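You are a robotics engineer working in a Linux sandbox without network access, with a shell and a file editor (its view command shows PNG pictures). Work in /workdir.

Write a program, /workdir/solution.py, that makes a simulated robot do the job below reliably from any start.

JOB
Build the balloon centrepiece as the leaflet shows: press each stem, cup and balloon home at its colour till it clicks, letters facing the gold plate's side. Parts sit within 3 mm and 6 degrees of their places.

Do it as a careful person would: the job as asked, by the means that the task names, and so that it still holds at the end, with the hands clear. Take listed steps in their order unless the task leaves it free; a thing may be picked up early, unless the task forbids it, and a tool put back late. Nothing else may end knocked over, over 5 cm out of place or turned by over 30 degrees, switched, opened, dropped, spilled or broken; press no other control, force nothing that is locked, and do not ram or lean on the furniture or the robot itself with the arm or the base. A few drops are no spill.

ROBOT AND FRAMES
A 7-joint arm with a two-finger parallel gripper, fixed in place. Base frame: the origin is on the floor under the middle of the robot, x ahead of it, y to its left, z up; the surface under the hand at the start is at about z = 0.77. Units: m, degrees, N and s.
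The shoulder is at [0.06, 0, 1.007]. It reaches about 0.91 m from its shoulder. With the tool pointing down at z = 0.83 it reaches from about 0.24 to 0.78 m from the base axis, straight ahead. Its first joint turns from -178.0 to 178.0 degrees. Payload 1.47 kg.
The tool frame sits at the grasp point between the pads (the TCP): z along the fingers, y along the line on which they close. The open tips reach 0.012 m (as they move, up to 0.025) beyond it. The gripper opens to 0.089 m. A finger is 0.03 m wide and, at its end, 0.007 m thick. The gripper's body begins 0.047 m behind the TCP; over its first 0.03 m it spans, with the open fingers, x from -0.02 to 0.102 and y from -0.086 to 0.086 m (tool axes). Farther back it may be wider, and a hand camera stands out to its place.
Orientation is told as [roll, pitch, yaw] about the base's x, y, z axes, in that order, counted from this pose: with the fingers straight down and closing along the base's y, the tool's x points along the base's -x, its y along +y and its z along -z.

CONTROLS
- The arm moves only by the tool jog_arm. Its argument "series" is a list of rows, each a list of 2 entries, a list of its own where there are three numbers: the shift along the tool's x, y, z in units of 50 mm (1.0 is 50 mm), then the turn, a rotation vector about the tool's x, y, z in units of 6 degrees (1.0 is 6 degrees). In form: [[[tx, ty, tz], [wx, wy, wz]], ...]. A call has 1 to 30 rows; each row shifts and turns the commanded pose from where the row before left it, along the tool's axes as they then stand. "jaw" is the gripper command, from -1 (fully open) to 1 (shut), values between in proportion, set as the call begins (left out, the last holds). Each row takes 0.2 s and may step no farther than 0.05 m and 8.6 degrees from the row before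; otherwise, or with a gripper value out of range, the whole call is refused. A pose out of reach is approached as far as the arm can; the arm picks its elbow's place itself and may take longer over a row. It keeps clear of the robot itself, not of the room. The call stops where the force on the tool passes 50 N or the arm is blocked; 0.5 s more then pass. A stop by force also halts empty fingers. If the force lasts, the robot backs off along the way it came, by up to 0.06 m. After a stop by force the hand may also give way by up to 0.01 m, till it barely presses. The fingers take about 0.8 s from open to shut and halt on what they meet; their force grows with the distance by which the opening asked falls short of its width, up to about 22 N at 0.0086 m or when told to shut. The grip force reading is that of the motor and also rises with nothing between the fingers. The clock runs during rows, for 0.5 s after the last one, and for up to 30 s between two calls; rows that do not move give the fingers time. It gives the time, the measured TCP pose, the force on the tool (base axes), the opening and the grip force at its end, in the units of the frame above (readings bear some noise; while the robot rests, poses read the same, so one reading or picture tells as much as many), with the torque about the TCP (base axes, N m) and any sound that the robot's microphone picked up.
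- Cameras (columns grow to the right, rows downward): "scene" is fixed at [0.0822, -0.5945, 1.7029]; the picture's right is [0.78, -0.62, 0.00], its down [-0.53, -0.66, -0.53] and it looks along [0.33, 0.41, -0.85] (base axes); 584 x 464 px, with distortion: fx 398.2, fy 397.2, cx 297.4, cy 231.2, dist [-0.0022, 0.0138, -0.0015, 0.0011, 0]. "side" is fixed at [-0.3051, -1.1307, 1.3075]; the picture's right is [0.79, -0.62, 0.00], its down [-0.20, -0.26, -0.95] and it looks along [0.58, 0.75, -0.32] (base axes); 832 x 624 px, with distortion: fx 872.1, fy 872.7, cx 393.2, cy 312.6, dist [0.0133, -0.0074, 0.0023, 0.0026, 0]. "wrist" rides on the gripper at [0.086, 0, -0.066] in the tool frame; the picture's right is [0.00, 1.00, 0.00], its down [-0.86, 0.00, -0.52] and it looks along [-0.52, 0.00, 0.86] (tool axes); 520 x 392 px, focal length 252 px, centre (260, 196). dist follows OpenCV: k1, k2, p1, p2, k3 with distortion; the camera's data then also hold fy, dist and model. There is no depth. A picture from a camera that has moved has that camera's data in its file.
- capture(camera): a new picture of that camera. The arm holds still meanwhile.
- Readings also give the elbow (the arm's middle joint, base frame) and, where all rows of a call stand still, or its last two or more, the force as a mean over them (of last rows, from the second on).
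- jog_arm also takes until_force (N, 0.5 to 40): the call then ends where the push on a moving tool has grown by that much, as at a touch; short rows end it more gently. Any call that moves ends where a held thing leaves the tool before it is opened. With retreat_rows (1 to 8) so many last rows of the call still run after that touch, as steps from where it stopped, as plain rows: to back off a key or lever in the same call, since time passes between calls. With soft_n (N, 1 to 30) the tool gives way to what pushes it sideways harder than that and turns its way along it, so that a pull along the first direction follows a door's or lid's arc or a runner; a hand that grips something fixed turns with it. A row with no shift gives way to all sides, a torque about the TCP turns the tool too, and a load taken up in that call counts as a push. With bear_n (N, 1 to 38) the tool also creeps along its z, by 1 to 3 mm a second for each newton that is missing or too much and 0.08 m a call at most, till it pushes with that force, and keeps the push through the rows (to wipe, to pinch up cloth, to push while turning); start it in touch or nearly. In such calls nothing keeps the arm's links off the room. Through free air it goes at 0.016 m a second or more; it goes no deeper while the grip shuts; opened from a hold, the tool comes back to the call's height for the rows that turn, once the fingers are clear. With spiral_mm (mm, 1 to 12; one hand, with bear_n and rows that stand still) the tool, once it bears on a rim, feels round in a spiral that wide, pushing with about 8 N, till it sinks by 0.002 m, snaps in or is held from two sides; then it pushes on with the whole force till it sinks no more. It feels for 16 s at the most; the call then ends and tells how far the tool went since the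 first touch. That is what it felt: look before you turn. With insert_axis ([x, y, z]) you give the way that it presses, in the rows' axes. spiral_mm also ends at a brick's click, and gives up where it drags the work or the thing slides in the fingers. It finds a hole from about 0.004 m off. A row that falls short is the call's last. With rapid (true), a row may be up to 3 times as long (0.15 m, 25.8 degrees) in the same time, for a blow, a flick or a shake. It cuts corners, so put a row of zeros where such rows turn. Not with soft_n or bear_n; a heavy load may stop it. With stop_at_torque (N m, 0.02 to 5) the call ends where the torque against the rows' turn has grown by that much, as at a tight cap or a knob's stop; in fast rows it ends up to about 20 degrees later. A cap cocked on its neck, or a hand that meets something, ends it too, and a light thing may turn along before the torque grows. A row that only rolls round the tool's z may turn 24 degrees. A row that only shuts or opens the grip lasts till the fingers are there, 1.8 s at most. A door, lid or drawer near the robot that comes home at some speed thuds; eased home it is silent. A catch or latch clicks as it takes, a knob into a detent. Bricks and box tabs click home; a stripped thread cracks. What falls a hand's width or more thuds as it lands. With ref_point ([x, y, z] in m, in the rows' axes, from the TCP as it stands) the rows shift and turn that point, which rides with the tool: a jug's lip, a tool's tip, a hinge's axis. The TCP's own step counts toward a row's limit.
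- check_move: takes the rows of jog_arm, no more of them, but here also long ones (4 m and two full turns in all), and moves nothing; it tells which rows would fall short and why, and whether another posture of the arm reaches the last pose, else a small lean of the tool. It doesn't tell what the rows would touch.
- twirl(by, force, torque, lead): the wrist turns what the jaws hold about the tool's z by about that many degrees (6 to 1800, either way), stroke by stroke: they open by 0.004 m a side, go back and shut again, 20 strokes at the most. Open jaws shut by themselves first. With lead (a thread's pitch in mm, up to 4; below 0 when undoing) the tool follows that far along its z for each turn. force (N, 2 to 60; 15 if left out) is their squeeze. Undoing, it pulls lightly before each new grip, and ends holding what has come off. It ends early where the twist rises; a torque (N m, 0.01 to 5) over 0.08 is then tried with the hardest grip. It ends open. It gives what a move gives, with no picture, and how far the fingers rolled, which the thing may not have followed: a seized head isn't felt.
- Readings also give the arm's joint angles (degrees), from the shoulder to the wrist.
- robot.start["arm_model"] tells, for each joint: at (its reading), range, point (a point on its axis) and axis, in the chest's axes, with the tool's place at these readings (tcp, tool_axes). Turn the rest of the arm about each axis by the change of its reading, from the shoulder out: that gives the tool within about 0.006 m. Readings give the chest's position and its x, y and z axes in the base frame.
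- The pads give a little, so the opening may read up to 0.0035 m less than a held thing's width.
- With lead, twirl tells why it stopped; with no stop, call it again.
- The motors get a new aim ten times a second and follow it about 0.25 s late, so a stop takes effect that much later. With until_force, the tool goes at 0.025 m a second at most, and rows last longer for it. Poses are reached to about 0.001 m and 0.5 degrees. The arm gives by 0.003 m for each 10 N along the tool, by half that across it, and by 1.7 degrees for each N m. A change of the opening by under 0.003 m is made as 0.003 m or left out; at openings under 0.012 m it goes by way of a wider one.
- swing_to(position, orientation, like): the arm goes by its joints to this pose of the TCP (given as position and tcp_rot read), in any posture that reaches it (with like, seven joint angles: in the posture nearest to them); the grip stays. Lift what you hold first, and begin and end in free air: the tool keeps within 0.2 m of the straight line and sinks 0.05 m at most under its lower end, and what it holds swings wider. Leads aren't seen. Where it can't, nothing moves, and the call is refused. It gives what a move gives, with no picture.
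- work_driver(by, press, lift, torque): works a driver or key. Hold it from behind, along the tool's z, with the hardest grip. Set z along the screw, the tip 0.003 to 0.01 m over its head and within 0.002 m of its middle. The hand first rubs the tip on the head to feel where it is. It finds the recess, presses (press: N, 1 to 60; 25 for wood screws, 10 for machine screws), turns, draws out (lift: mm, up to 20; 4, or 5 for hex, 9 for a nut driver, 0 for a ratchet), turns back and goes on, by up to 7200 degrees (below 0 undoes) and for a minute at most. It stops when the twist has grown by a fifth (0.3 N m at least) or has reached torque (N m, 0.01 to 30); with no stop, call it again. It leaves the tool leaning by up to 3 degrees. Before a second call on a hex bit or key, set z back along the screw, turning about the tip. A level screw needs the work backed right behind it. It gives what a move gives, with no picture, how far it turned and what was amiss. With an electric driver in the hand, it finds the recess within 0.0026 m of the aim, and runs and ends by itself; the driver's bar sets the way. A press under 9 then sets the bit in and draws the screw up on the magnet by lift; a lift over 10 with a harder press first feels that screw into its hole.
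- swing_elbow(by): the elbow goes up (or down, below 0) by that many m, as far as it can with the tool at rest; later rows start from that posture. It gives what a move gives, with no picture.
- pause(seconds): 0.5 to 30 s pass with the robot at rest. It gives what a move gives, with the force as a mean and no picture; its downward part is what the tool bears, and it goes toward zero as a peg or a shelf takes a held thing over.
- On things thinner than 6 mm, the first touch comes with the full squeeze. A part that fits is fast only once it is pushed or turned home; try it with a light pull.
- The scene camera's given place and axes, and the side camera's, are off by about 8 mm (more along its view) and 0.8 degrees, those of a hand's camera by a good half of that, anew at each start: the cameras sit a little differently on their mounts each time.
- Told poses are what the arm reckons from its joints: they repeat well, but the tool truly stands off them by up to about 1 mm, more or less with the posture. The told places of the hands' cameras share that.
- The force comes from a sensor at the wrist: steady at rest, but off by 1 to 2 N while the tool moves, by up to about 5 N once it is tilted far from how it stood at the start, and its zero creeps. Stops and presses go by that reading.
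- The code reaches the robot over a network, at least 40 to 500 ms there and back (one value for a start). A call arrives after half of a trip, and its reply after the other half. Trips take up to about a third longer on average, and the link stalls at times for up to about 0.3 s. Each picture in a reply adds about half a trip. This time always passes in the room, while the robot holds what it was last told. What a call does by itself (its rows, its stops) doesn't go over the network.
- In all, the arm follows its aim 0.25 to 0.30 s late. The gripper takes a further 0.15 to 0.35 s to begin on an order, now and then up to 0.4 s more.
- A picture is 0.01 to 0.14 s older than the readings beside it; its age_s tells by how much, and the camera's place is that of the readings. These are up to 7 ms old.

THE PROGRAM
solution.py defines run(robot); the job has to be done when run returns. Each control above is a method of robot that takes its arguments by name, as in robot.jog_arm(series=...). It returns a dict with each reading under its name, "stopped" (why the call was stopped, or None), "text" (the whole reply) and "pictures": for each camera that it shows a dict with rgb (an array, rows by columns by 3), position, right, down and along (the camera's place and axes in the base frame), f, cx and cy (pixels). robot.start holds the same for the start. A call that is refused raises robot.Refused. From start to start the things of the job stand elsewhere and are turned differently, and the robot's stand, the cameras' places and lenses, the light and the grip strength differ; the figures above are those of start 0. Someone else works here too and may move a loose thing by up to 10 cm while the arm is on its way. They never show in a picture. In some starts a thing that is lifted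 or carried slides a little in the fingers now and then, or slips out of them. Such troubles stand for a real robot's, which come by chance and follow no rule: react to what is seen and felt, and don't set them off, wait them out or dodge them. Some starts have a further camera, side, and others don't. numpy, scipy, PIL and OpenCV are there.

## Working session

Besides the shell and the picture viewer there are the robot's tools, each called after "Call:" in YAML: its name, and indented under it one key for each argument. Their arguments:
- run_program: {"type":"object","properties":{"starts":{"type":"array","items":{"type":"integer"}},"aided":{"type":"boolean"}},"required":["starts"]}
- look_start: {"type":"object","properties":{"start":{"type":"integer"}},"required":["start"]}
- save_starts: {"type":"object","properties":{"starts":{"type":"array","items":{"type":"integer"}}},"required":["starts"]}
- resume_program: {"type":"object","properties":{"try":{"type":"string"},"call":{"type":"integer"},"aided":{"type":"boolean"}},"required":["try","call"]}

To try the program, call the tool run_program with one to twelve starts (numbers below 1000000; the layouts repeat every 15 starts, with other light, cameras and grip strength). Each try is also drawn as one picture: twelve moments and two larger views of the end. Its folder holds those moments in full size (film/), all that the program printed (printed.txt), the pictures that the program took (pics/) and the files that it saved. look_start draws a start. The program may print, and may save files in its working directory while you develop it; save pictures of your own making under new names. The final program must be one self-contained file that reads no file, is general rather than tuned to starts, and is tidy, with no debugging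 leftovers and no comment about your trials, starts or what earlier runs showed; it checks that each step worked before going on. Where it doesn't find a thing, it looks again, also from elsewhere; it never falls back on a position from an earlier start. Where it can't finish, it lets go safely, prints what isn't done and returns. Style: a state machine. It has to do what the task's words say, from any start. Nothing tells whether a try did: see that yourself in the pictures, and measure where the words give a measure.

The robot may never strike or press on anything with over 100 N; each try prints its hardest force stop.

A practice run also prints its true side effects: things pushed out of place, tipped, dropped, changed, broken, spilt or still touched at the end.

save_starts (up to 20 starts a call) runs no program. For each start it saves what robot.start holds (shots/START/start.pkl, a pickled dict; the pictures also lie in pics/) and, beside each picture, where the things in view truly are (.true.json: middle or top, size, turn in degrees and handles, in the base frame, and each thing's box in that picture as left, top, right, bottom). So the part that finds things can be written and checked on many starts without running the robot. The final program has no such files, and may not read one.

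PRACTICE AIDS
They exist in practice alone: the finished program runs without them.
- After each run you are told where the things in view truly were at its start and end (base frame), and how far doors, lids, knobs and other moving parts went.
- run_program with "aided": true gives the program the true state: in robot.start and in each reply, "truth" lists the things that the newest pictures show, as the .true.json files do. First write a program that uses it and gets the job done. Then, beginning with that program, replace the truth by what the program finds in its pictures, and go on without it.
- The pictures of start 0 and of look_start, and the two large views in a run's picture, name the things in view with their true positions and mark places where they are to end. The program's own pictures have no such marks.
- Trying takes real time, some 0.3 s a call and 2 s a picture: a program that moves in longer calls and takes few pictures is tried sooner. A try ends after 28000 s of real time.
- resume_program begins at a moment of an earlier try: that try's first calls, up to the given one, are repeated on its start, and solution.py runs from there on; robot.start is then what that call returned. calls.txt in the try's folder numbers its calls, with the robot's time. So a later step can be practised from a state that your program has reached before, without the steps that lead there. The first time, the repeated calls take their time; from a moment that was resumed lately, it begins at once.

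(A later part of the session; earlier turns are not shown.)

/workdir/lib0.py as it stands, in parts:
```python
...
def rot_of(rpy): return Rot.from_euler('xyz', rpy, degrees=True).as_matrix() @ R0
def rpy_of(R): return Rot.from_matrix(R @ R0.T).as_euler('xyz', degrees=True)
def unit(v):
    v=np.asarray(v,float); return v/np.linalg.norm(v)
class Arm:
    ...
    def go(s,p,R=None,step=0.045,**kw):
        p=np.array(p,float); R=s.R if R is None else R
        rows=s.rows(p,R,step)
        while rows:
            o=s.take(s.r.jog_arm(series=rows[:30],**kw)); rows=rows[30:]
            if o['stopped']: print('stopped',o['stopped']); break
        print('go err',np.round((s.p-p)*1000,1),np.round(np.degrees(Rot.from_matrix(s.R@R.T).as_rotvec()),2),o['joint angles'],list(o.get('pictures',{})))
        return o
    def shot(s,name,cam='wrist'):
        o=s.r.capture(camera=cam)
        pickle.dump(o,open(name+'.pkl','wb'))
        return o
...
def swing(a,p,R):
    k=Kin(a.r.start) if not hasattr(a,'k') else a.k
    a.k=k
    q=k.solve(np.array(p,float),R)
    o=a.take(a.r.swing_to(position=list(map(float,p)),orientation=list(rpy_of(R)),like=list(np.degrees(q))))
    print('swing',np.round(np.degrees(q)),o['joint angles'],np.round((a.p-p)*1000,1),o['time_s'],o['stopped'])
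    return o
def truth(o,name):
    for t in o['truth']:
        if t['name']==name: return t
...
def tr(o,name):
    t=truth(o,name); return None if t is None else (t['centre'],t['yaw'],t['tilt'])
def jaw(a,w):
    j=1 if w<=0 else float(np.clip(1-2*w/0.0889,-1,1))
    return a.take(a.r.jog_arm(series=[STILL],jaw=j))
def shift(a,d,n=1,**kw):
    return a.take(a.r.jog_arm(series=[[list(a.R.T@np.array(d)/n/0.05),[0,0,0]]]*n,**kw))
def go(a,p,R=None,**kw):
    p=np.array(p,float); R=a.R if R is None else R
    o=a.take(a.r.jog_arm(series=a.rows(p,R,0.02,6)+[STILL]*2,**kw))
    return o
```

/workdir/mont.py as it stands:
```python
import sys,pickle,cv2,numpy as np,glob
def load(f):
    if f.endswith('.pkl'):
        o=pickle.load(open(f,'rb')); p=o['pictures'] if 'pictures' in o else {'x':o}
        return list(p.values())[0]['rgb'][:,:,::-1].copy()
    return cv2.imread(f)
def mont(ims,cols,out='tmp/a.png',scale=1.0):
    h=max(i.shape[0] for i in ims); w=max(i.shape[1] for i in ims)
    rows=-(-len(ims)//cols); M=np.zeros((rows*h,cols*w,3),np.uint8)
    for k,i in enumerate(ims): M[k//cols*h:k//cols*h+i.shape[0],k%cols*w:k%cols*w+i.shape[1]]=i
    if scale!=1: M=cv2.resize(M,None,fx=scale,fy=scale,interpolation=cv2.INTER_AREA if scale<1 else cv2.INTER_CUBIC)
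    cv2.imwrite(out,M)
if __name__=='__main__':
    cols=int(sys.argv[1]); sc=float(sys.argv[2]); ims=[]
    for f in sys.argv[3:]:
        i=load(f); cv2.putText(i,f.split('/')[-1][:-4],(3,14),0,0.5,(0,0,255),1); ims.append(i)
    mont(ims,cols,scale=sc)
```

View /workdir/tmp/a.png

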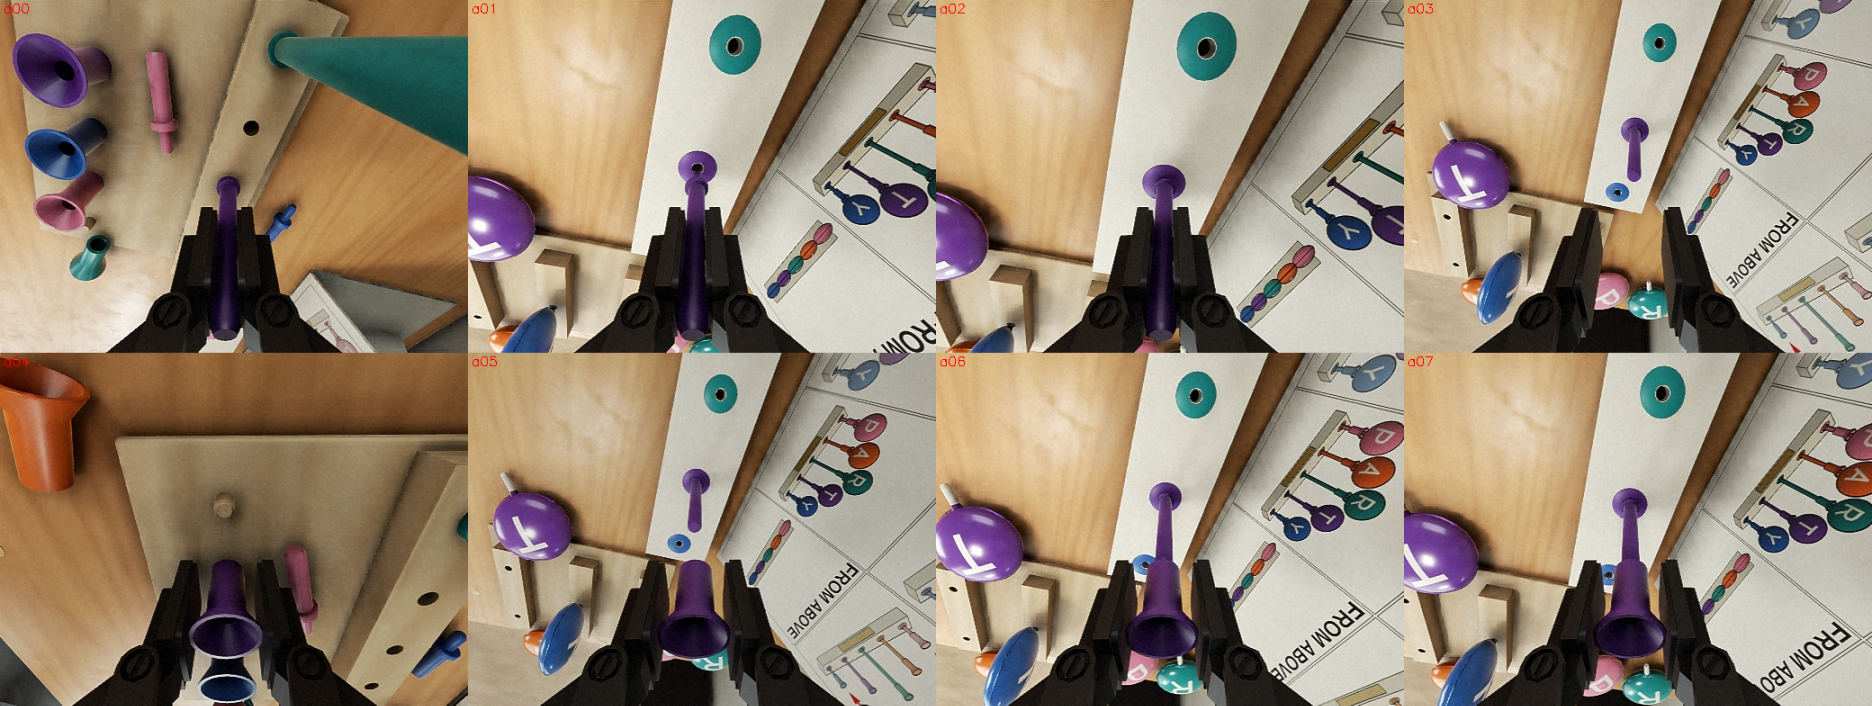

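```bash
cd /workdir; cat >> lib0.py <<'EOF'
def b(o,name,pre=''):
    extra={k:v for k,v in o.items() if k not in ('stopped','text','time_s','position','tcp_rot','force','moment','width','finger_force','joint angles','elbow',"joints allow a turn about the tool's z of",'chest position','chest axes','truth','pictures','mean force')}
    print(pre,o['position'],o['force'],o['width'],(o['stopped'] or '')[:60],extra or '',tr(o,name))
def goto(a,p,R=None,**kw):
    p=np.array(p,float); R=a.R if R is None else R
    go(a,p,R,**kw)
    for i in range(2):
        if np.linalg.norm(a.p-p)>0.0004: go(a,p,R)
    return a.o
class Shots:
    def __init__(s,a): s.a=a; s.n=0
    def __call__(s,tag='a',cam='wrist'):
        a=s.a; o=a.r.capture(camera=cam); o['pose']=(a.p,a.R,a.o['width'],a.o['joint angles'])
        pickle.dump(o,open(f'{tag}{s.n:02d}.pkl','wb')); s.n+=1; return o
W0=np.array([0.5044,-0.0770,0.8035]); ex0=np.array([np.cos(np.radians(-86.19)),np.sin(np.radians(-86.19)),0])
hole=lambda k: W0+ex0*(k-2)*0.078
EOF
cat > solution.py <<'EOF'
import sys; sys.path.insert(0,'/workdir')
from lib0 import *
def run(robot):
    a=Arm(robot); shot=Shots(a)
    N='purple balloon stem'
    R=rot_of([0,0,-70])
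    swing(a,[0.457,0.25,1.0],R)
    jaw(a,0.03); goto(a,[0.4572,0.2495,0.9],R); goto(a,[0.4572,0.2495,0.86],R); jaw(a,0); go(a,[0.4572,0.2495,0.95],R)
    go(a,hole(3)+Z*0.15,R); c=np.array([0.509,-0.1542,0.8035])
    for d in (1,-1,2,-2,3,-3,0):
        goto(a,c+Z*0.083+R[:,1]*d/1000,R); p0=a.p
        o=shift(a,-Z*0.014,14,until_force=3); b(o,N,f'{d} {np.round((p0-c)*1000,1)}')
        if d: go(a,a.p*[1,1,0]+Z*0.888)
    jaw(a,0.03); go(a,a.p+Z*0.05); jaw(a,0); goto(a,c+Z*(0.086+0.025+0.004))
    o=shift(a,-Z*0.02,20,until_force=20); b(o,N,'press'); print(o['text'][-300:])
    go(a,a.p+Z*0.06); b(a.o,N)
    N='purple balloon cup'
    go(a,[0.367,0.29,1.0],rot_of([0,0,-90])); R=a.R
    jaw(a,0.04); goto(a,[0.3672,0.2895,0.85],R); goto(a,[0.3672,0.2895,0.81],R); jaw(a,0)
    go(a,a.p+Z*0.15); R=rot_of([0,0,-70]); go(a,hole(3)+Z*0.16,R); c=np.array([0.5097,-0.155,0.8035])
    for d in (1,-1,2,-2,3,-3,0):
        goto(a,c+Z*0.122+R[:,1]*d/1000,R); p0=a.p
        o=shift(a,-Z*0.013,13,until_force=3); b(o,N,f'{d} {np.round((p0-c)*1000,1)}')
        if d: go(a,a.p*[1,1,0]+Z*0.926)
    jaw(a,0.04); go(a,a.p+Z*0.05); jaw(a,0); goto(a,c+Z*(0.112+0.025+0.004)); shot()
    o=shift(a,-Z*0.025,25,until_force=20); b(o,N,'press')
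    go(a,a.p+Z*0.06); b(a.o,N)
    N='purple foil balloon'
    jaw(a,0.09)
    z=np.array([0.54,-0.84,0]); x=np.array([-0.84,-0.54,0]); z=unit(z*np.sin(np.radians(78))+Z*np.cos(np.radians(78)))
    B=np.array([0.3412,-0.2675,0.788])+z*0.012
    phi=np.radians(35)
    tz=unit(-np.cos(phi)*Z-np.sin(phi)*unit(z*[1,1,0])); ty=unit(x)
    if np.cross(ty,tz)[2]<0: ty=-ty
    R=np.column_stack([np.cross(ty,tz),ty,tz]); print(rpy_of(R))
    go(a,[0.42,-0.2,1.05]); swing(a,B-tz*0.13,R); shot(); goto(a,B-tz*0.06,R); shot()
    o=go(a,B-tz*0.002+Z*0.003,R,until_force=5); b(o,N); shot()
    b(jaw(a,0),N); shot(); b(go(a,a.p+Z*0.1),N); shot(); shot('s','side')
    b(robot.pause(seconds=20),N); shot()
EOF
```

```text
(no output)
```

Call:
run_program:
  starts: [0]
  aided: true

```text
start 0: the program ran to its end; ended at 231 s after 114 calls; force stops 0; side effects: none; picture: runs/008_start0/film.png
truly, at the start (base frame, m): balloon weight middle [0.504, -0.076, 0.787], turned -86.0 degrees; pink balloon stem middle [0.407, 0.281, 0.785], turned 34.0 degrees; orange balloon stem middle [0.457, 0.17, 0.831], turned -90.0 degrees; teal balloon stem middle [0.457, 0.33, 0.853], turned -90.0 degrees; purple balloon stem middle [0.457, 0.25, 0.831], turned -90.0 degrees; blue balloon stem middle [0.513, 0.21, 0.777], turned 161.0 degrees; pink balloon cup middle [0.367, 0.21, 0.796], turned -90.0 degrees; orange balloon cup middle [0.305, 0.357, 0.78], turned 154.0 degrees; teal balloon cup middle [0.374, 0.139, 0.786], turned -104.0 degrees; purple balloon cup middle [0.367, 0.29, 0.796], turned -90.0 degrees; blue balloon cup middle [0.367, 0.25, 0.796], turned -90.0 degrees; pink foil balloon middle [0.548, -0.457, 0.793], turned 130.0 degrees; orange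 foil balloon middle [0.366, -0.512, 0.79], turned -8.0 degrees; teal foil balloon middle [0.641, -0.453, 0.788], turned 23.0 degrees; purple foil balloon middle [0.341, -0.267, 0.788], turned -147.0 degrees; blue foil balloon middle [0.41, -0.394, 0.832], turned -87.0 degrees
truly, at the end (base frame, m): balloon weight middle [0.504, -0.076, 0.787], turned -86.0 degrees; pink balloon stem middle [0.407, 0.281, 0.785], turned 34.0 degrees; orange balloon stem middle [0.457, 0.17, 0.831], turned -90.0 degrees; teal balloon stem middle [0.457, 0.33, 0.853], turned -90.0 degrees; purple balloon stem middle [0.509, -0.154, 0.839], turned -89.0 degrees; blue balloon stem middle [0.513, 0.21, 0.777], turned 161.0 degrees; pink balloon cup middle [0.367, 0.21, 0.796], turned -90.0 degrees; orange balloon cup middle [0.305, 0.357, 0.78], turned 154.0 degrees; teal balloon cup middle [0.374, 0.139, 0.786], turned -104.0 degrees; purple balloon cup middle [0.509, -0.154, 0.895], turned -70.0 degrees; blue balloon cup middle [0.367, 0.25, 0.796], turned -90.0 degrees; pink foil balloon middle [0.548, -0.457, 0.793], turned 131.0 degrees; orange foil balloon middle [0.366, -0.512, 0.79], turned -8.0 degrees; teal foil balloon middle [0.641, -0.453, 0.788], turned 23.0 degrees; purple foil balloon middle [0.341, -0.267, 0.788], turned -147.0 degrees; blue foil balloon middle [0.407, -0.39, 0.832], turned -88.0 degrees
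46, 0.9213] [0.1, 0.0, 0.4] 0.0284 stopped in row 8: the force on the tool changed by as much a {'stopped in row 8': "the force on the tool changed by as much as was asked; the commanded pose now lies on the row's line, as far along as the tool got"} ([0.511, -0.153, 0.907], -70.0, 0)
-2 [ -2.6  -1.4 122. ] [0.5078, -0.1567, 0.9212] [-0.3, 0.0, 0.5] 0.0284 stopped in row 7: the force on the tool changed by as much a {'stopped in row 7': "the force on the tool changed by as much as was asked; the commanded pose now lies on the row's line, as far along as the tool got"} ([0.507, -0.155, 0.907], -70.0, 0)
3 [  2.3   0.8 121.1] [0.5122, -0.1545, 0.9211] [-0.2, 0.2, 0.6] 0.0284 stopped in row 8: the force on the tool changed by as much a {'stopped in row 8': "the force on the tool changed by as much as was asked; the commanded pose now lies on the row's line, as far along as the tool got"} ([0.512, -0.153, 0.907], -70.0, 0)
-3 [ -2.9  -0.7 121.8] [0.5072, -0.1557, 0.9212] [-0.2, -0.1, 0.3] 0.0284 stopped in row 7: the force on the tool changed by as much a {'stopped in row 7': "the force on the tool changed by as much as was asked; the commanded pose now lies on the row's line, as far along as the tool got"} ([0.507, -0.154, 0.907], -70.0, 0)
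0 [  0.   -0.5 122.5] [0.5093, -0.1554, 0.9127] [0.0, -0.1, 0.0] 0.0284   ([0.509, -0.154, 0.899], -70.0, 0)
press [0.5109, -0.155, 0.9377] [-0.1, -0.1, 0.6] 0.0 stopped in row 21: the force on the tool changed by as much  {'heard': 'snap', 'stopped in row 21': "the force on the tool changed by as much as was asked; the commanded pose now lies on the row's line, as far along as the tool got"} ([0.509, -0.154, 0.895], -70.0, 0)
 [0.5095, -0.1548, 0.997] [-0.1, -0.1, -0.1] 0.0   ([0.509, -0.154, 0.895], -70.0, 0)
[  0.          35.         -57.26477373]
swing [ -54.   34.    8.   82.    2.   99. -170.] [-54.4, 34.3, 7.7, 81.6, 1.9, 99.0, -169.6] [ 0.1 -0.  -0.2] 196.0 None
 [0.3684, -0.3087, 0.8447] [0.0, -0.3, 0.9] 0.0889 stopped in row 1: the force on the tool changed by as much a {'stopped in row 1': "the force on the tool changed by as much as was asked; the commanded pose now lies on the row's line, as far along as the tool got"} ([0.341, -0.267, 0.788], -147.0, 78)
 [0.3681, -0.3084, 0.8444] [0.1, 0.1, 0.5] 0.0   ([0.341, -0.267, 0.788], -147.0, 78)
 [0.3686, -0.3088, 0.9447] [0.3, 0.1, 0.6] 0.0   ([0.341, -0.267, 0.788], -147.0, 78)
 [0.3685, -0.3089, 0.9446] [0.3, 0.1, 0.3] 0.0   ([0.341, -0.267, 0.788], -147.0, 78)
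```

```bash
cd /workdir; d=$(ls -d runs/* | tail -1); head -c 2200 $d/printed.txt; python3 mont.py 4 0.9 $d/a0*.pkl
```

```text
swing [ 32.  -1.  -0. 113.  -0.  68. -78.] [32.6, -1.3, -0.4, 112.9, 0.0, 68.4, -77.5] [-0.5 -0.3 -0.4] 2.2 None
1 [ 0.9  0.4 82.8] [0.5103, -0.1543, 0.8722] [0.1, -0.1, 0.2] 0.0099   ([0.51, -0.153, 0.844], -90.0, 0)
-1 [-1.4 -0.1 82.8] [0.5083, -0.1549, 0.878] [0.5, -0.3, -0.2] 0.0099 stopped in row 11: the force on the tool changed by as much  {'stopped in row 11': "the force on the tool changed by as much as was asked; the commanded pose now lies on the row's line, as far along as the tool got"} ([0.508, -0.154, 0.849], -90.0, 1)
2 [ 2.   0.9 82.7] [0.5113, -0.1533, 0.8825] [-0.1, 0.0, 0.5] 0.0099 stopped in row 7: the force on the tool changed by as much a {'stopped in row 7': "the force on the tool changed by as much as was asked; the commanded pose now lies on the row's line, as far along as the tool got"} ([0.511, -0.152, 0.854], -90.0, 1)
-2 [-2.  -1.  83.2] [0.5078, -0.1554, 0.8749] [1.2, 0.1, -0.7] 0.0099 stopped in row 14: the force on the tool changed by as much  {'stopped in row 14': "the force on the tool changed by as much as was asked; the commanded pose now lies on the row's line, as far along as the tool got"} ([0.508, -0.154, 0.846], -89.0, 1)
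3 [ 2.2  1.4 82.7] [0.5121, -0.153, 0.8826] [-0.3, -0.2, 0.5] 0.0097 stopped in row 7: the force on the tool changed by as much a {'stopped in row 7': "the force on the tool changed by as much as was asked; the commanded pose now lies on the row's line, as far along as the tool got"} ([0.512, -0.152, 0.854], -89.0, 0)
-3 [-3.4 -1.5 83.7] [0.5056, -0.1559, 0.8826] [0.0, -0.2, 0.4] 0.0097 stopped in row 8: the force on the tool changed by as much a {'stopped in row 8': "the force on the tool changed by as much as was asked; the commanded pose now lies on the row's line, as far along as the tool got"} ([0.506, -0.155, 0.854], -89.0, 1)
0 [ 0.2  0.3 83.1] [0.509, -0.154, 0.8724] [0.2, -0.2, 0.0] 0.0097   ([0.509, -0.153, 0.844], -89.0, 1)
press [0.5132, -0.1558, 0.9135] [-0.6, 0.2, 1.4] 0.0 stopped in row 20: the force on the tool changed by as much  {'heard': 'snap', 'stopped in row 20': "the force on the tool changed by as much as was asked; the commanded pose now lies on the row's line, as far along as t
```

```bash
cd /workdir; sed -i "s/extra={k:v for k,v in o.items() if k not in ('stopped','text','time_s','position','tcp_rot','force','moment','width','finger_force','joint angles','elbow',\"joints allow a turn about the tool's z of\",'chest position','chest axes','truth','pictures','mean force')}/extra={k:v for k,v in o.items() if not k.startswith('stopped') and k not in ('text','time_s','position','tcp_rot','force','moment','width','finger_force','joint angles','elbow',\"joints allow a turn about the tool's z of\",'chest position','chest axes','truth','pictures','mean force')}/; s/\[:60\]/[:18]/" lib0.py; sed -E 's/stopped in row ([0-9]+).*got"\}/STOP\1/' runs/008_start0/printed.txt | sed -n 9,13p
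```

```text
press [0.5132, -0.1558, 0.9135] [-0.6, 0.2, 1.4] 0.0 STOP20 ([0.509, -0.154, 0.839], -89.0, 0)
ut the tool's z of: [310.0, -40.0]
chest position: [-0.0001, -0.0, 1.0071]
chest axes: [[1.0, 0.0, 0.0], [0.0, 1.0, 0.0], [0.0, 0.0, 1.0]]
heard: snap
```

```bash
cd /workdir; sed -E 's/stopped in row ([0-9]+).*got"\}/STOP\1/' runs/008_start0/printed.txt | sed -n 14,18p | cut -c1-250; grep -n capture runs/008_start0/calls.txt
```

```text
stopped in row 20: the force on the tool changed by as much as was asked; the commanded pose now lies on the row's line, as far along as the tool got
 [0.514, -0.1552, 0.9732] [-0.1, 0.0, -0.1] 0.0   ([0.509, -0.154, 0.839], -89.0, 0)
1 [  0.9   0.2 122.3] [0.5102, -0.1551, 0.9188] [-0.9, 0.1, -0.5] 0.0284 STOP9 ([0.51, -0.154, 0.905], -70.0, 0)
-1 [ -1.   -1.2 122.3] [0.5091, -0.1557, 0.912] [0.3, 0.1, 0.0] 0.0284   ([0.509, -0.154, 0.898], -70.0, 0)
2 [  2.1   0.6 122.2] [0.5118, -0.1546, 0.9213] [0.1, 0.0, 0.4] 0.0284 STOP8 ([0.511, -0.153, 0.907], -70.0, 0)
95:95 181.9 s capture
101:101 196.4 s capture
105:105 201.8 s capture
107:107 203.6 s capture
109:109 206.1 s capture
111:111 208.8 s capture
112:112 209.3 s capture
114:114 230.6 s capture
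```

```bash
cd /workdir; sed -n 95,100p runs/008_start0/calls.txt; cat > solution.py <<'EOF'
import sys; sys.path.insert(0,'/workdir')
from lib0 import *
def run(robot):
    a=Arm(robot); shot=Shots(a)
    N='blue foil balloon'
    R=rot_of([0,0,93]); R=rot_of([0,0,-87])
    go(a,[0.45,-0.2,1.08]); jaw(a,0.06); swing(a,[0.41,-0.394,1.0],R); goto(a,[0.41,-0.394,0.85],R); b(jaw(a,0),N); shot()
    go(a,a.p+Z*0.1); b(a.o,N); shot(); swing(a,[0.36,0.0,1.0],rot_of([0,0,180])); goto(a,[0.36,0.0,0.845]); b(jaw(a,0.09),N); go(a,a.p+Z*0.15); b(a.o,N)
    N='purple foil balloon'
    z=np.array([0.54,-0.84,0]); x=np.array([-0.84,-0.54,0]); z=unit(z*np.sin(np.radians(78))+Z*np.cos(np.radians(78)))
    B=np.array([0.3412,-0.2675,0.788])+z*0.012
    phi=np.radians(35)
    tz=unit(-np.cos(phi)*Z-np.sin(phi)*unit(z*[1,1,0])); ty=unit(x)
    if np.cross(ty,tz)[2]<0: ty=-ty
    R=np.column_stack([np.cross(ty,tz),ty,tz]); print(rpy_of(R))
    swing(a,B-tz*0.16,R); shot(); goto(a,B-tz*0.06,R); shot()
    o=go(a,B-tz*0.002+Z*0.003,R,until_force=5); b(o,N); shot()
    b(jaw(a,0),N); shot(); b(go(a,a.p+Z*0.1),N); shot(); shot('s','side')
    b(robot.pause(seconds=20),N)
    o=a.o
    Bl=a.R.T@(B+Z*0.1-a.p); Rl=a.R.T@np.column_stack([x/np.linalg.norm(x),np.cross(z,unit(x)),z])
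    for sg in (1,-1):
        Rb=np.column_stack([sg*ex0,np.cross(Z,sg*ex0),Z]); R=Rb@Rl.T
        if R[0,2]>0: break
    print(rpy_of(R))
    top=np.array([0.5092,-0.1547,0.913])
    swing(a,top+Z*0.12-R@Bl,R); b(a.o,N); shot(); shot('s','side')
    goto(a,top+Z*0.068-R@Bl,R); b(a.o,N); shot()
    for i in range(14):
        o=shift(a,-Z*0.003,3); b(o,N)
        if o['force'][2]>6: break
    shot(); shot('s','side')
EOF
```

```text
95 181.9 s capture
96 187.2 s jog_arm
97 189.2 s jog_arm
98 191.3 s jog_arm
99 193.8 s jog_arm
100 196.0 s swing_to
```

Call:
resume_program:
  try: "008_start0"
  call: 97
  aided: true

```text
start 0: the program ran to its end; ended at 295 s after 53 calls; force stops 0; side effects: none; picture: runs/009_start0/film.png
truly, at the start (base frame, m): balloon weight middle [0.504, -0.076, 0.787], turned -86.0 degrees; pink balloon stem middle [0.407, 0.281, 0.785], turned 34.0 degrees; orange balloon stem middle [0.457, 0.17, 0.831], turned -90.0 degrees; teal balloon stem middle [0.457, 0.33, 0.853], turned -90.0 degrees; purple balloon stem middle [0.457, 0.25, 0.831], turned -90.0 degrees; blue balloon stem middle [0.513, 0.21, 0.777], turned 161.0 degrees; pink balloon cup middle [0.367, 0.21, 0.796], turned -90.0 degrees; orange balloon cup middle [0.305, 0.357, 0.78], turned 154.0 degrees; teal balloon cup middle [0.374, 0.139, 0.786], turned -104.0 degrees; purple balloon cup middle [0.367, 0.29, 0.796], turned -90.0 degrees; blue balloon cup middle [0.367, 0.25, 0.796], turned -90.0 degrees; pink foil balloon middle [0.548, -0.457, 0.793], turned 130.0 degrees; orange foil balloon middle [0.366, -0.512, 0.79], turned -8.0 degrees; teal foil balloon middle [0.641, -0.453, 0.788], turned 23.0 degrees; purple foil balloon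 middle [0.341, -0.267, 0.788], turned -147.0 degrees; blue foil balloon middle [0.41, -0.394, 0.832], turned -87.0 degrees
truly, at the end (base frame, m): balloon weight middle [0.504, -0.076, 0.787], turned -86.0 degrees; pink balloon stem middle [0.407, 0.281, 0.785], turned 34.0 degrees; orange balloon stem middle [0.457, 0.17, 0.831], turned -90.0 degrees; teal balloon stem middle [0.457, 0.33, 0.853], turned -90.0 degrees; purple balloon stem middle [0.509, -0.154, 0.839], turned -89.0 degrees; pink balloon cup middle [0.367, 0.21, 0.796], turned -90.0 degrees; orange balloon cup middle [0.305, 0.357, 0.78], turned 154.0 degrees; teal balloon cup middle [0.374, 0.139, 0.786], turned -104.0 degrees; purple balloon cup middle [0.509, -0.154, 0.895], turned -70.0 degrees; blue balloon cup middle [0.367, 0.25, 0.796], turned -90.0 degrees; pink foil balloon middle [0.548, -0.457, 0.793], turned 131.0 degrees; orange foil balloon middle [0.366, -0.512, 0.79], turned -8.0 degrees; teal foil balloon middle [0.641, -0.453, 0.788], turned 23.0 degrees; purple foil balloon middle [0.313, -0.226, 0.788], turned -144.0 degrees; blue foil balloon middle [0.36, 0.0, 0.824], turned 180.0 degrees; leaflet middle [0.668, -0.045, 0.903], turned -90.0 degrees
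 ([0.41, -0.394, 0.832], -87.0, 0)
 [0.4102, -0.3945, 0.9509] [-0.1, 0.0, -0.1] 0.0361   ([0.41, -0.394, 0.932], -87.0, 0)
swing [ -0. -35.  -0. 143.  -0.  72.  -0.] [-0.1, -34.9, 0.0, 142.5, 0.1, 72.7, -0.2] [-0.1 -0.1  0.3] 210.5 None
 [0.3594, -0.0003, 0.845] [0.0, 0.0, -0.1] 0.0889   ([0.36, 0.0, 0.824], 180.0, 0)
 [0.3602, 0.0, 0.9946] [-0.1, -0.1, 0.1] 0.0884   ([0.36, 0.0, 0.824], 180.0, 0)
[  0.          35.         -57.26477373]
swing [ -55.   37.    9.   73.    1.  105. -169.] [-55.0, 37.3, 8.9, 72.8, 0.9, 104.7, -169.1] [ 0.1 -0.3 -0.7] 225.3 None
 [0.355, -0.2906, 0.8148] [0.4, 0.7, 2.0] 0.0889 stopped in row 3:   ([0.341, -0.267, 0.788], -147.0, 79)
 [0.3554, -0.2911, 0.814] [0.1, 0.0, 0.3] 0.0   ([0.313, -0.226, 0.788], -144.0, 90)
 [0.3552, -0.2909, 0.9144] [0.1, 0.4, 0.4] 0.0   ([0.313, -0.226, 0.788], -144.0, 90)
 [0.3552, -0.2909, 0.9143] [0.2, 0.2, 0.4] 0.0   ([0.313, -0.226, 0.788], -144.0, 90)
[  0.27963428 -42.58348086   3.66029488]
swing [-20. -28.  -5. 144.  36.  30. 125.] [-20.2, -27.9, -4.3, 144.5, 36.0, 29.6, 125.1] [-0.5  0.   0.5] 267.7 None
 [0.4887, -0.1569, 1.0537] [-0.3, -0.5, -0.1] 0.0   ([0.313, -0.226, 0.788], -144.0, 90)
 [0.4883, -0.157, 1.0018] [-0.3, -0.5, -0.2] 0.0   ([0.313, -0.226, 0.788], -144.0, 90)
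 [0.4883, -0.1567, 0.9981] [-0.3, -0.3, -0.1] 0.0   ([0.313, -0.226, 0.788], -144.0, 90)
 [0.4886, -0.1568, 0.996] [-0.3, -0.3, 0.0] 0.0   ([0.313, -0.226, 0.788], -144.0, 90)
 [0.4887, -0.1572, 0.9925] [-0.4, -0.4, -0.2] 0.0   ([0.313, -0.226, 0.788], -144.0, 90)
 [0.4884, -0.157, 0.9903] [-0.3, -0.3, 0.0] 0.0   ([0.313, -0.226, 0.788], -144.0, 90)
 [0.4884, -0.1568, 0.9868] [-0.4, -0.3, -0.1] 0.0   ([0.313, -0.226, 0.788], -144.0, 90)
 [0.4884, -0.1565, 0.9844] [-0.4, -0.3, -0.1] 0.0   ([0.313, -0.226, 0.788], -144.0, 90)
 [0.4879, -0.1572, 0.9807] [-0.3, -0.2, 0.1] 0.0   ([0.313, -0.226, 0.788], -144.0, 90)
 [0.4878, -0.1571, 0.9776] [-0.3, -0.5, 0.0] 0.0   ([0.313, -0.226, 0.788], -144.0, 90)
 [0.4876, -0.1568, 0.9754] [-0.2, -0.3, -0.1] 0.0   ([0.313, -0.226, 0.788], -144.0, 90)
 [0.4876, -0.1569, 0.9722] [-0.2, -0.4, -0.2] 0.0   ([0.313, -0.226, 0.788], -144.0, 90)
 [0.4877, -0.1568, 0.9688] [-0.5, -0.4, 0.0] 0.0   ([0.313, -0.226, 0.788], -144.0, 90)
 [0.4872, -0.1567, 0.9663] [0.0, -0.5, 0.2] 0.0   ([0.313, -0.226, 0.788], -144.0, 90)
 [0.4873, -0.157, 0.9634] [-0.3, -0.3, -0.2] 0.0   ([0.313, -0.226, 0.788], -144.0, 90)
 [0.4871, -0.1567, 0.9603] [-0.2, -0.2, -0.3] 0.0   ([0.313, -0.226, 0.788], -144.0, 90)
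```

```bash
cd /workdir; d=$(ls -d runs/* | tail -1); head -c 1200 $d/printed.txt; python3 - <<EOF
from mont import *
import glob
ims=[load(f) for f in sorted(glob.glob('$d/a*.pkl'))]
ims+= [load(f)[100:492,130:650] for f in sorted(glob.glob('$d/s*.pkl'))]
mont(ims[1:],4,scale=0.9)
EOF
```

```text
swing [ -49.   10.    0.   99.   -0.   71. -141.] [-47.5, 9.8, -1.0, 99.5, 0.2, 70.5, -141.7] [-0.2 -0.5  0.7] 195.7 None
 [0.4099, -0.3945, 0.8504] [-0.1, -0.1, -0.1] 0.0361   ([0.41, -0.394, 0.832], -87.0, 0)
 [0.4102, -0.3945, 0.9509] [-0.1, 0.0, -0.1] 0.0361   ([0.41, -0.394, 0.932], -87.0, 0)
swing [ -0. -35.  -0. 143.  -0.  72.  -0.] [-0.1, -34.9, 0.0, 142.5, 0.1, 72.7, -0.2] [-0.1 -0.1  0.3] 210.5 None
 [0.3594, -0.0003, 0.845] [0.0, 0.0, -0.1] 0.0889   ([0.36, 0.0, 0.824], 180.0, 0)
 [0.3602, 0.0, 0.9946] [-0.1, -0.1, 0.1] 0.0884   ([0.36, 0.0, 0.824], 180.0, 0)
[  0.          35.         -57.26477373]
swing [ -55.   37.    9.   73.    1.  105. -169.] [-55.0, 37.3, 8.9, 72.8, 0.9, 104.7, -169.1] [ 0.1 -0.3 -0.7] 225.3 None
 [0.355, -0.2906, 0.8148] [0.4, 0.7, 2.0] 0.0889 stopped in row 3:   ([0.341, -0.267, 0.788], -147.0, 79)
 [0.3554, -0.2911, 0.814] [0.1, 0.0, 0.3] 0.0   ([0.313, -0.226, 0.788], -144.0, 90)
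 [0.3552, -0.2909, 0.9144] [0.1, 0.4, 0.4] 0.0   ([0.313, -0.226, 0.788], -144.0, 90)
 [0.3552, -0.2909, 0.9143] [0.2, 0.2, 0.4] 0.0   ([0.313, -0.226, 0.788], -144.0, 90)
[  0.27963428 -42.58348086   3.66029488]
swing [-20. -28.  -5. 144.  36.  30. 125.] [-20.2, -27.
```

View /workdir/tmp/a.png

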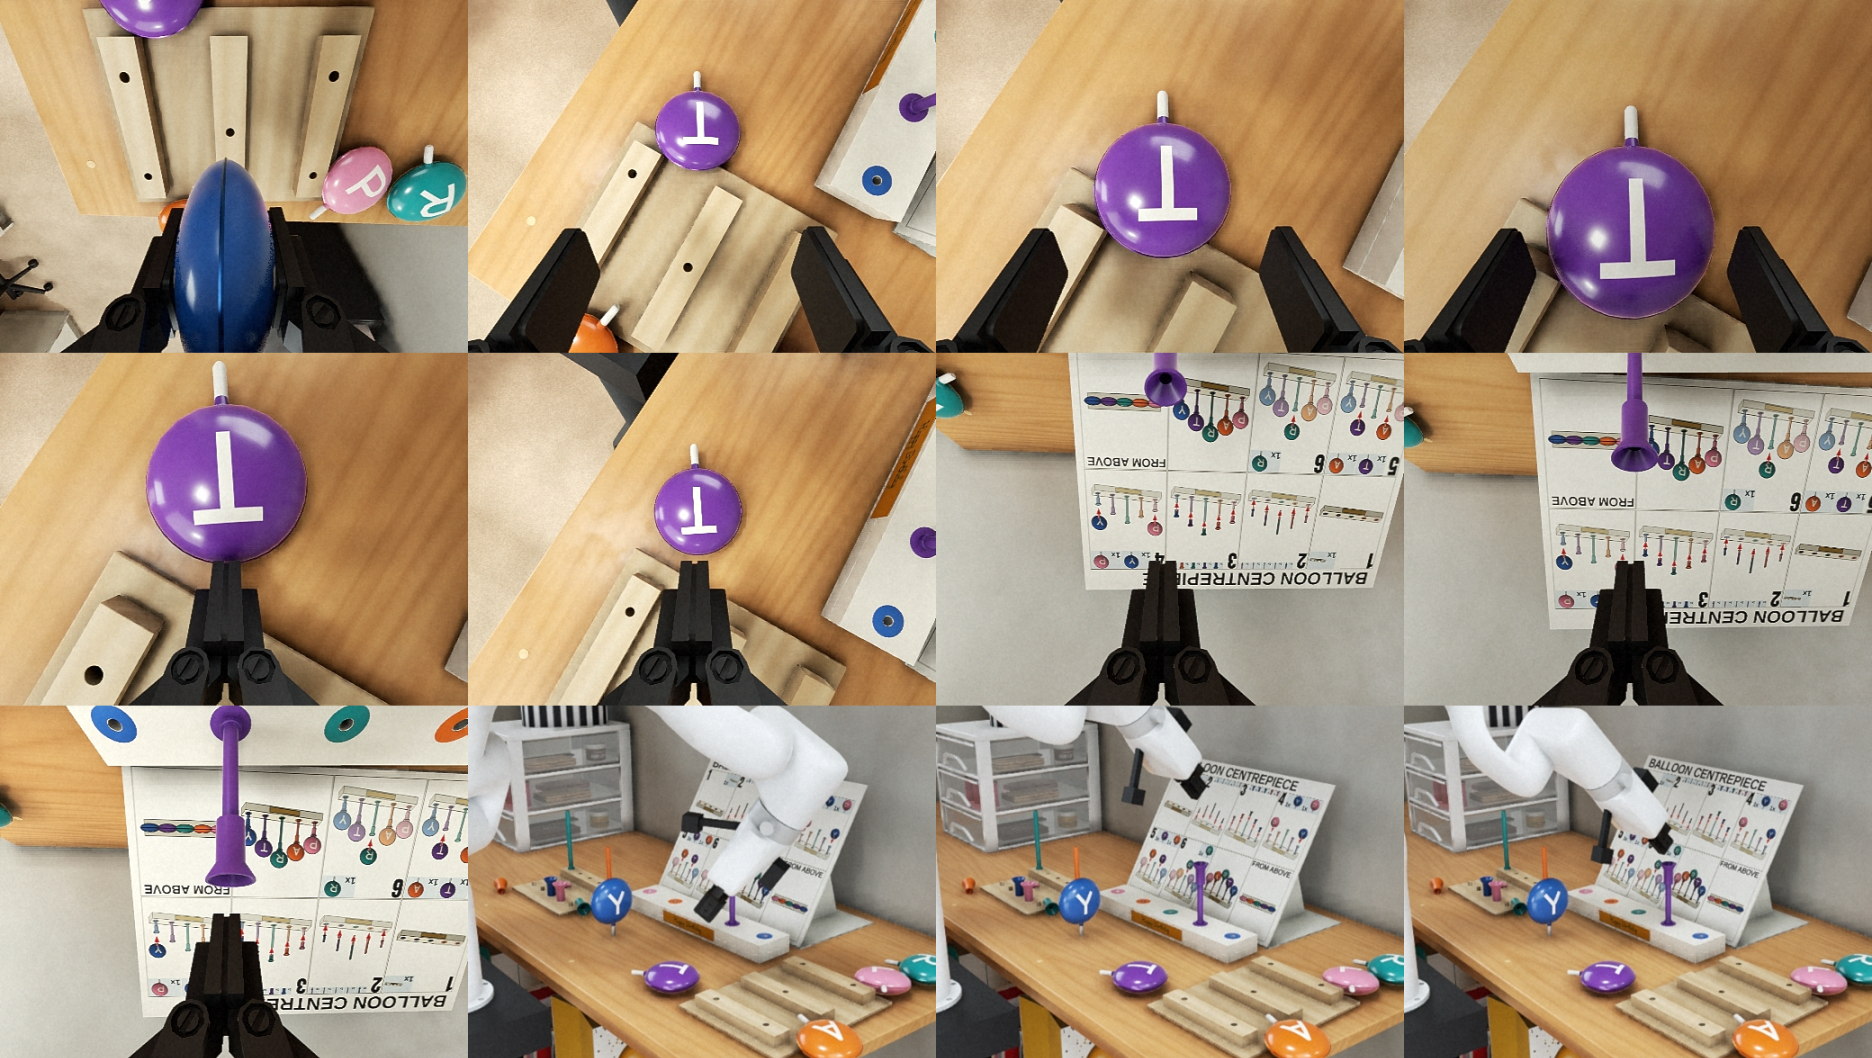

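```bash
cd /workdir; grep -n -E "pause|swing" runs/009_start0/calls.txt; python3 - <<'EOF'
s=open('solution.py').read()
i=s.index("    N='blue foil"); j=s.index("    N='purple foil")
s=s[:i]+"    jaw(a,0.09)\n"+s[j:]
s=s.replace("z=np.array([0.54,-0.84,0]); x=np.array([-0.84,-0.54,0]); z=unit(z*np.sin(np.radians(78))+Z*np.cos(np.radians(78)))","x=np.array([np.cos(np.radians(-144)),np.sin(np.radians(-144)),0]); z=np.cross(Z,x)")
s=s.replace("[0.3412,-0.2675,0.788]","[0.3132,-0.2265,0.788]").replace("swing(a,B-tz*0.16,R); shot(); goto","goto").replace("B-tz*0.002+Z*0.003","B+tz*0.001+Z*0.004").replace("seconds=20","seconds=10")
open('solution.py','w').write(s)
EOF
```

```text
1:1 2.2 s swing_to
100:100 195.7 s swing_to
108:108 210.5 s swing_to
114:114 225.3 s swing_to
127:127 261.0 s pause
128:128 267.7 s swing_to
```

Call:
resume_program:
  try: "009_start0"
  call: 126
  aided: true

```text
start 0: the program ran to its end; ended at 284 s after 23 calls; force stops 0; side effects: balloon foil purple is still touched; picture: runs/010_start0/film.png
truly, at the start (base frame, m): balloon weight middle [0.504, -0.076, 0.787], turned -86.0 degrees; pink balloon stem middle [0.407, 0.281, 0.785], turned 34.0 degrees; orange balloon stem middle [0.457, 0.17, 0.831], turned -90.0 degrees; teal balloon stem middle [0.457, 0.33, 0.853], turned -90.0 degrees; purple balloon stem middle [0.457, 0.25, 0.831], turned -90.0 degrees; blue balloon stem middle [0.513, 0.21, 0.777], turned 161.0 degrees; pink balloon cup middle [0.367, 0.21, 0.796], turned -90.0 degrees; orange balloon cup middle [0.305, 0.357, 0.78], turned 154.0 degrees; teal balloon cup middle [0.374, 0.139, 0.786], turned -104.0 degrees; purple balloon cup middle [0.367, 0.29, 0.796], turned -90.0 degrees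; blue balloon cup middle [0.367, 0.25, 0.796], turned -90.0 degrees; pink foil balloon middle [0.548, -0.457, 0.793], turned 130.0 degrees; orange foil balloon middle [0.366, -0.512, 0.79], turned -8.0 degrees; teal foil balloon middle [0.641, -0.453, 0.788], turned 23.0 degrees; purple foil balloon middle [0.341, -0.267, 0.788], turned -147.0 degrees; blue foil balloon middle [0.41, -0.394, 0.832], turned -87.0 degrees
truly, at the end (base frame, m): balloon weight middle [0.504, -0.076, 0.787], turned -86.0 degrees; pink balloon stem middle [0.407, 0.281, 0.785], turned 34.0 degrees; orange balloon stem middle [0.457, 0.17, 0.831], turned -90.0 degrees; teal balloon stem middle [0.457, 0.33, 0.853], turned -90.0 degrees; purple balloon stem middle [0.509, -0.154, 0.839], turned -89.0 degrees; pink balloon cup middle [0.367, 0.21, 0.796], turned -90.0 degrees; orange balloon cup middle [0.305, 0.357, 0.78], turned 154.0 degrees; teal balloon cup middle [0.374, 0.139, 0.786], turned -104.0 degrees; purple balloon cup middle [0.51, -0.154, 0.895], turned -70.0 degrees; blue balloon cup middle [0.367, 0.25, 0.796], turned -90.0 degrees; pink foil balloon middle [0.548, -0.457, 0.793], turned 131.0 degrees; orange foil balloon middle [0.366, -0.512, 0.79], turned -8.0 degrees; teal foil balloon middle [0.641, -0.453, 0.788], turned 23.0 degrees; purple foil balloon middle [0.512, -0.154, 0.966], turned -86.0 degrees; blue foil balloon middle [0.36, 0.0, 0.824], turned 180.0 degrees; leaflet middle [0.668, -0.045, 0.903], turned -90.0 degrees
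[-6.36110936e-15  3.50000000e+01 -5.40000000e+01]
 [0.3199, -0.2355, 0.7914] [0.4, 0.2, 0.4] 0.0884   ([0.313, -0.226, 0.788], -144.0, 90)
 [0.3201, -0.2356, 0.7919] [0.3, 0.1, 0.5] 0.0836   ([0.314, -0.226, 0.788], -144.0, 90)
 [0.3208, -0.2355, 0.8918] [0.2, 0.1, 0.3] 0.0836   ([0.314, -0.226, 0.888], -144.0, 90)
 [0.3208, -0.2354, 0.8916] [0.3, 0.2, 0.4] 0.0836   ([0.314, -0.226, 0.888], -144.0, 90)
[ -0.22302429 -54.99887835   4.23843446]
swing [ -2. -26. -16. 148.  69.  14.  94.] [-3.5, -25.8, -15.4, 148.3, 69.5, 14.4, 92.8] [-0.6 -0.1 -0.4] 272.1 None
 [0.5048, -0.1542, 1.0323] [-0.3, -0.6, -0.1] 0.0836   ([0.511, -0.154, 1.021], -86.0, 11)
 [0.5052, -0.1544, 0.98] [-0.3, -0.6, -0.1] 0.0836   ([0.512, -0.154, 0.969], -86.0, 11)
 [0.5056, -0.1543, 0.9779] [-0.4, -0.4, 1.0] 0.0836   ([0.512, -0.154, 0.967], -86.0, 11)
 [0.5058, -0.1543, 0.9777] [-1.0, -0.2, 5.3] 0.0836   ([0.512, -0.154, 0.966], -86.0, 11)
 [0.5059, -0.1542, 0.9774] [-1.4, -0.2, 9.5] 0.0836   ([0.512, -0.154, 0.966], -86.0, 12)
```

```bash
cd /workdir; d=$(ls -d runs/* | tail -1); head -c 500 $d/printed.txt; python3 - <<EOF
from mont import *
import glob
ims=[load(f) for f in sorted(glob.glob('$d/a*.pkl'))]
ims+= [load(f)[100:492,130:650] for f in sorted(glob.glob('$d/s*.pkl'))]
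mont(ims[2:6]+ims[6:7]+ims[-3:],4,scale=0.9)
EOF
```

```text
[-6.36110936e-15  3.50000000e+01 -5.40000000e+01]
 [0.3199, -0.2355, 0.7914] [0.4, 0.2, 0.4] 0.0884   ([0.313, -0.226, 0.788], -144.0, 90)
 [0.3201, -0.2356, 0.7919] [0.3, 0.1, 0.5] 0.0836   ([0.314, -0.226, 0.788], -144.0, 90)
 [0.3208, -0.2355, 0.8918] [0.2, 0.1, 0.3] 0.0836   ([0.314, -0.226, 0.888], -144.0, 90)
 [0.3208, -0.2354, 0.8916] [0.3, 0.2, 0.4] 0.0836   ([0.314, -0.226, 0.888], -144.0, 90)
[ -0.22302429 -54.99887835   4.23843446]
swing [ -2. -26. -16. 148.  69.  14.  94.] [-3.5, -25
```

View /workdir/tmp/a.png

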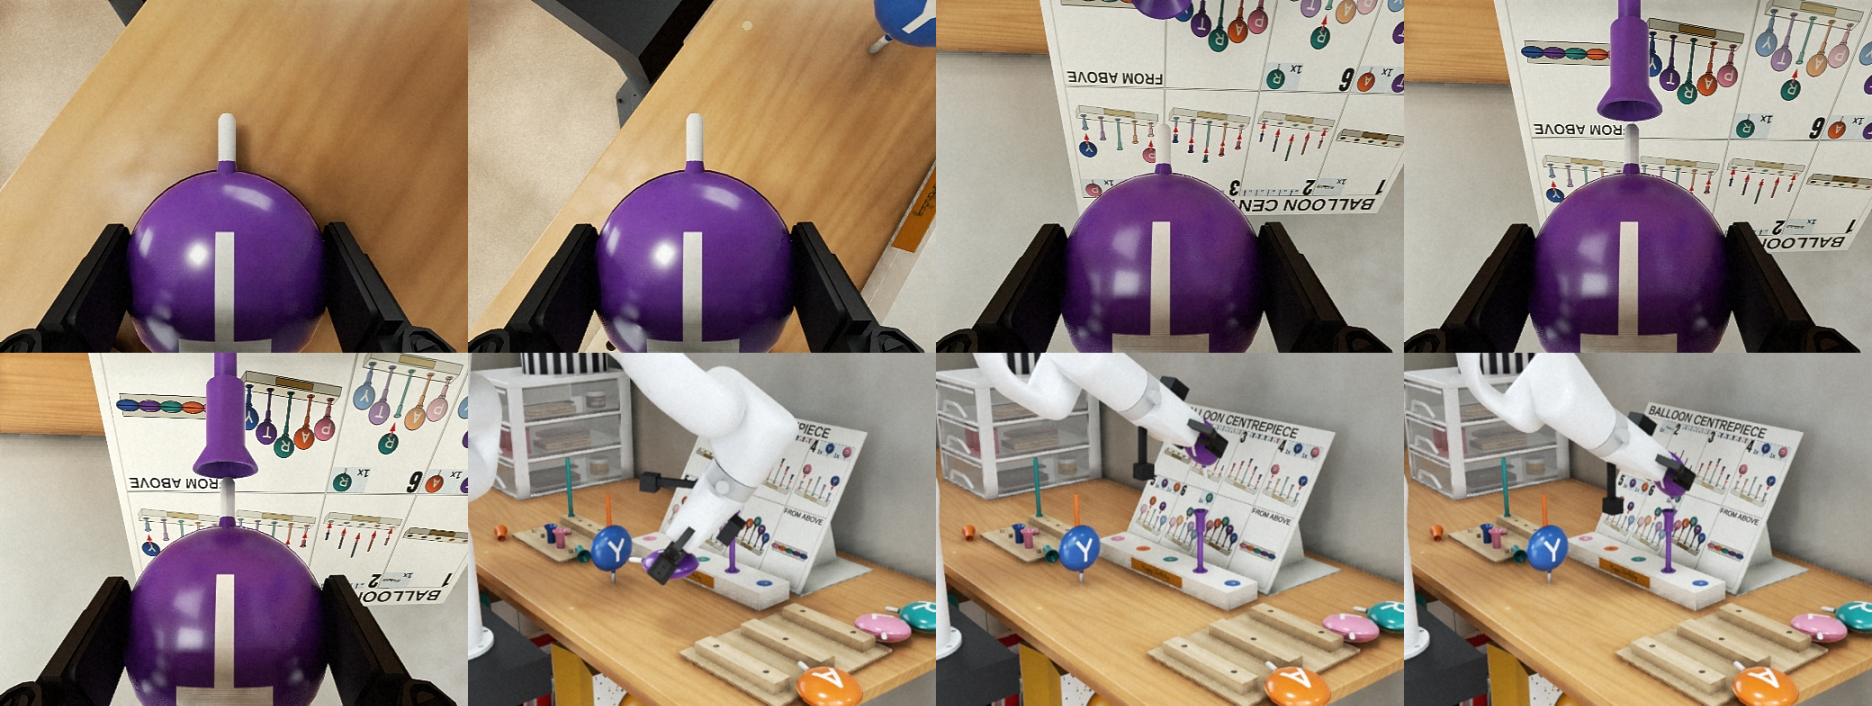

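```bash
cd /workdir; tail -3 runs/010_start0/calls.txt; cat > solution.py <<'EOF'
import sys; sys.path.insert(0,'/workdir')
from lib0 import *
def run(robot):
    a=Arm(robot); shot=Shots(a)
    N='purple foil balloon'
    go(a,a.p+Z*0.02); b(a.o,N)
    for sg in (-1,1):
        R=Rot.from_rotvec(ex0*np.radians(11.5)*sg).as_matrix()@a.R
        if R[2,2]>a.R[2,2]: break
    go(a,a.p,R); b(a.o,N); shot()
    if truth(a.o,N)['tilt']>12:
        go(a,a.p,Rot.from_rotvec(ex0*np.radians(-23)*sg).as_matrix()@a.R); b(a.o,N)
    c=np.array(truth(a.o,N)['centre']); goto(a,a.p+np.array([0.5093,-0.154,0.968])-c); b(a.o,N); shot()
    for i in range(14):
        o=shift(a,-Z*0.003,3); b(o,N)
        if o['force'][2]>4: break
    shot(); b(jaw(a,0.09),N); go(a,a.p-a.R[:,2]*0.08); b(a.o,N); shot()
    c=np.array(truth(a.o,N)['centre'])
    R=rot_of([0,0,-86]); swing(a,c+Z*0.14,R); shot(); jaw(a,0.05); goto(a,c+Z*0.018,R); b(jaw(a,0),N)
    go(a,a.p,rot_of([0,0,-76])); b(a.o,N)
    for i in range(16):
        o=shift(a,-Z*0.001,1); b(o,N)
        if 'heard' in o: break
    go(a,a.p+Z*0.006); b(a.o,N); b(jaw(a,0.05),N); b(jaw(a,0),N)
    go(a,a.p,rot_of([0,0,-86])); b(a.o,N); print(a.o['moment'],tr(a.o,'purple balloon cup'),tr(a.o,'purple balloon stem'));  b(jaw(a,0.05),N); print(tr(a.o,'balloon weight'))
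    go(a,a.p+Z*0.1); shot()
EOF
```

```text
147 282.8 s jog_arm
148 283.1 s capture
149 283.6 s capture
```

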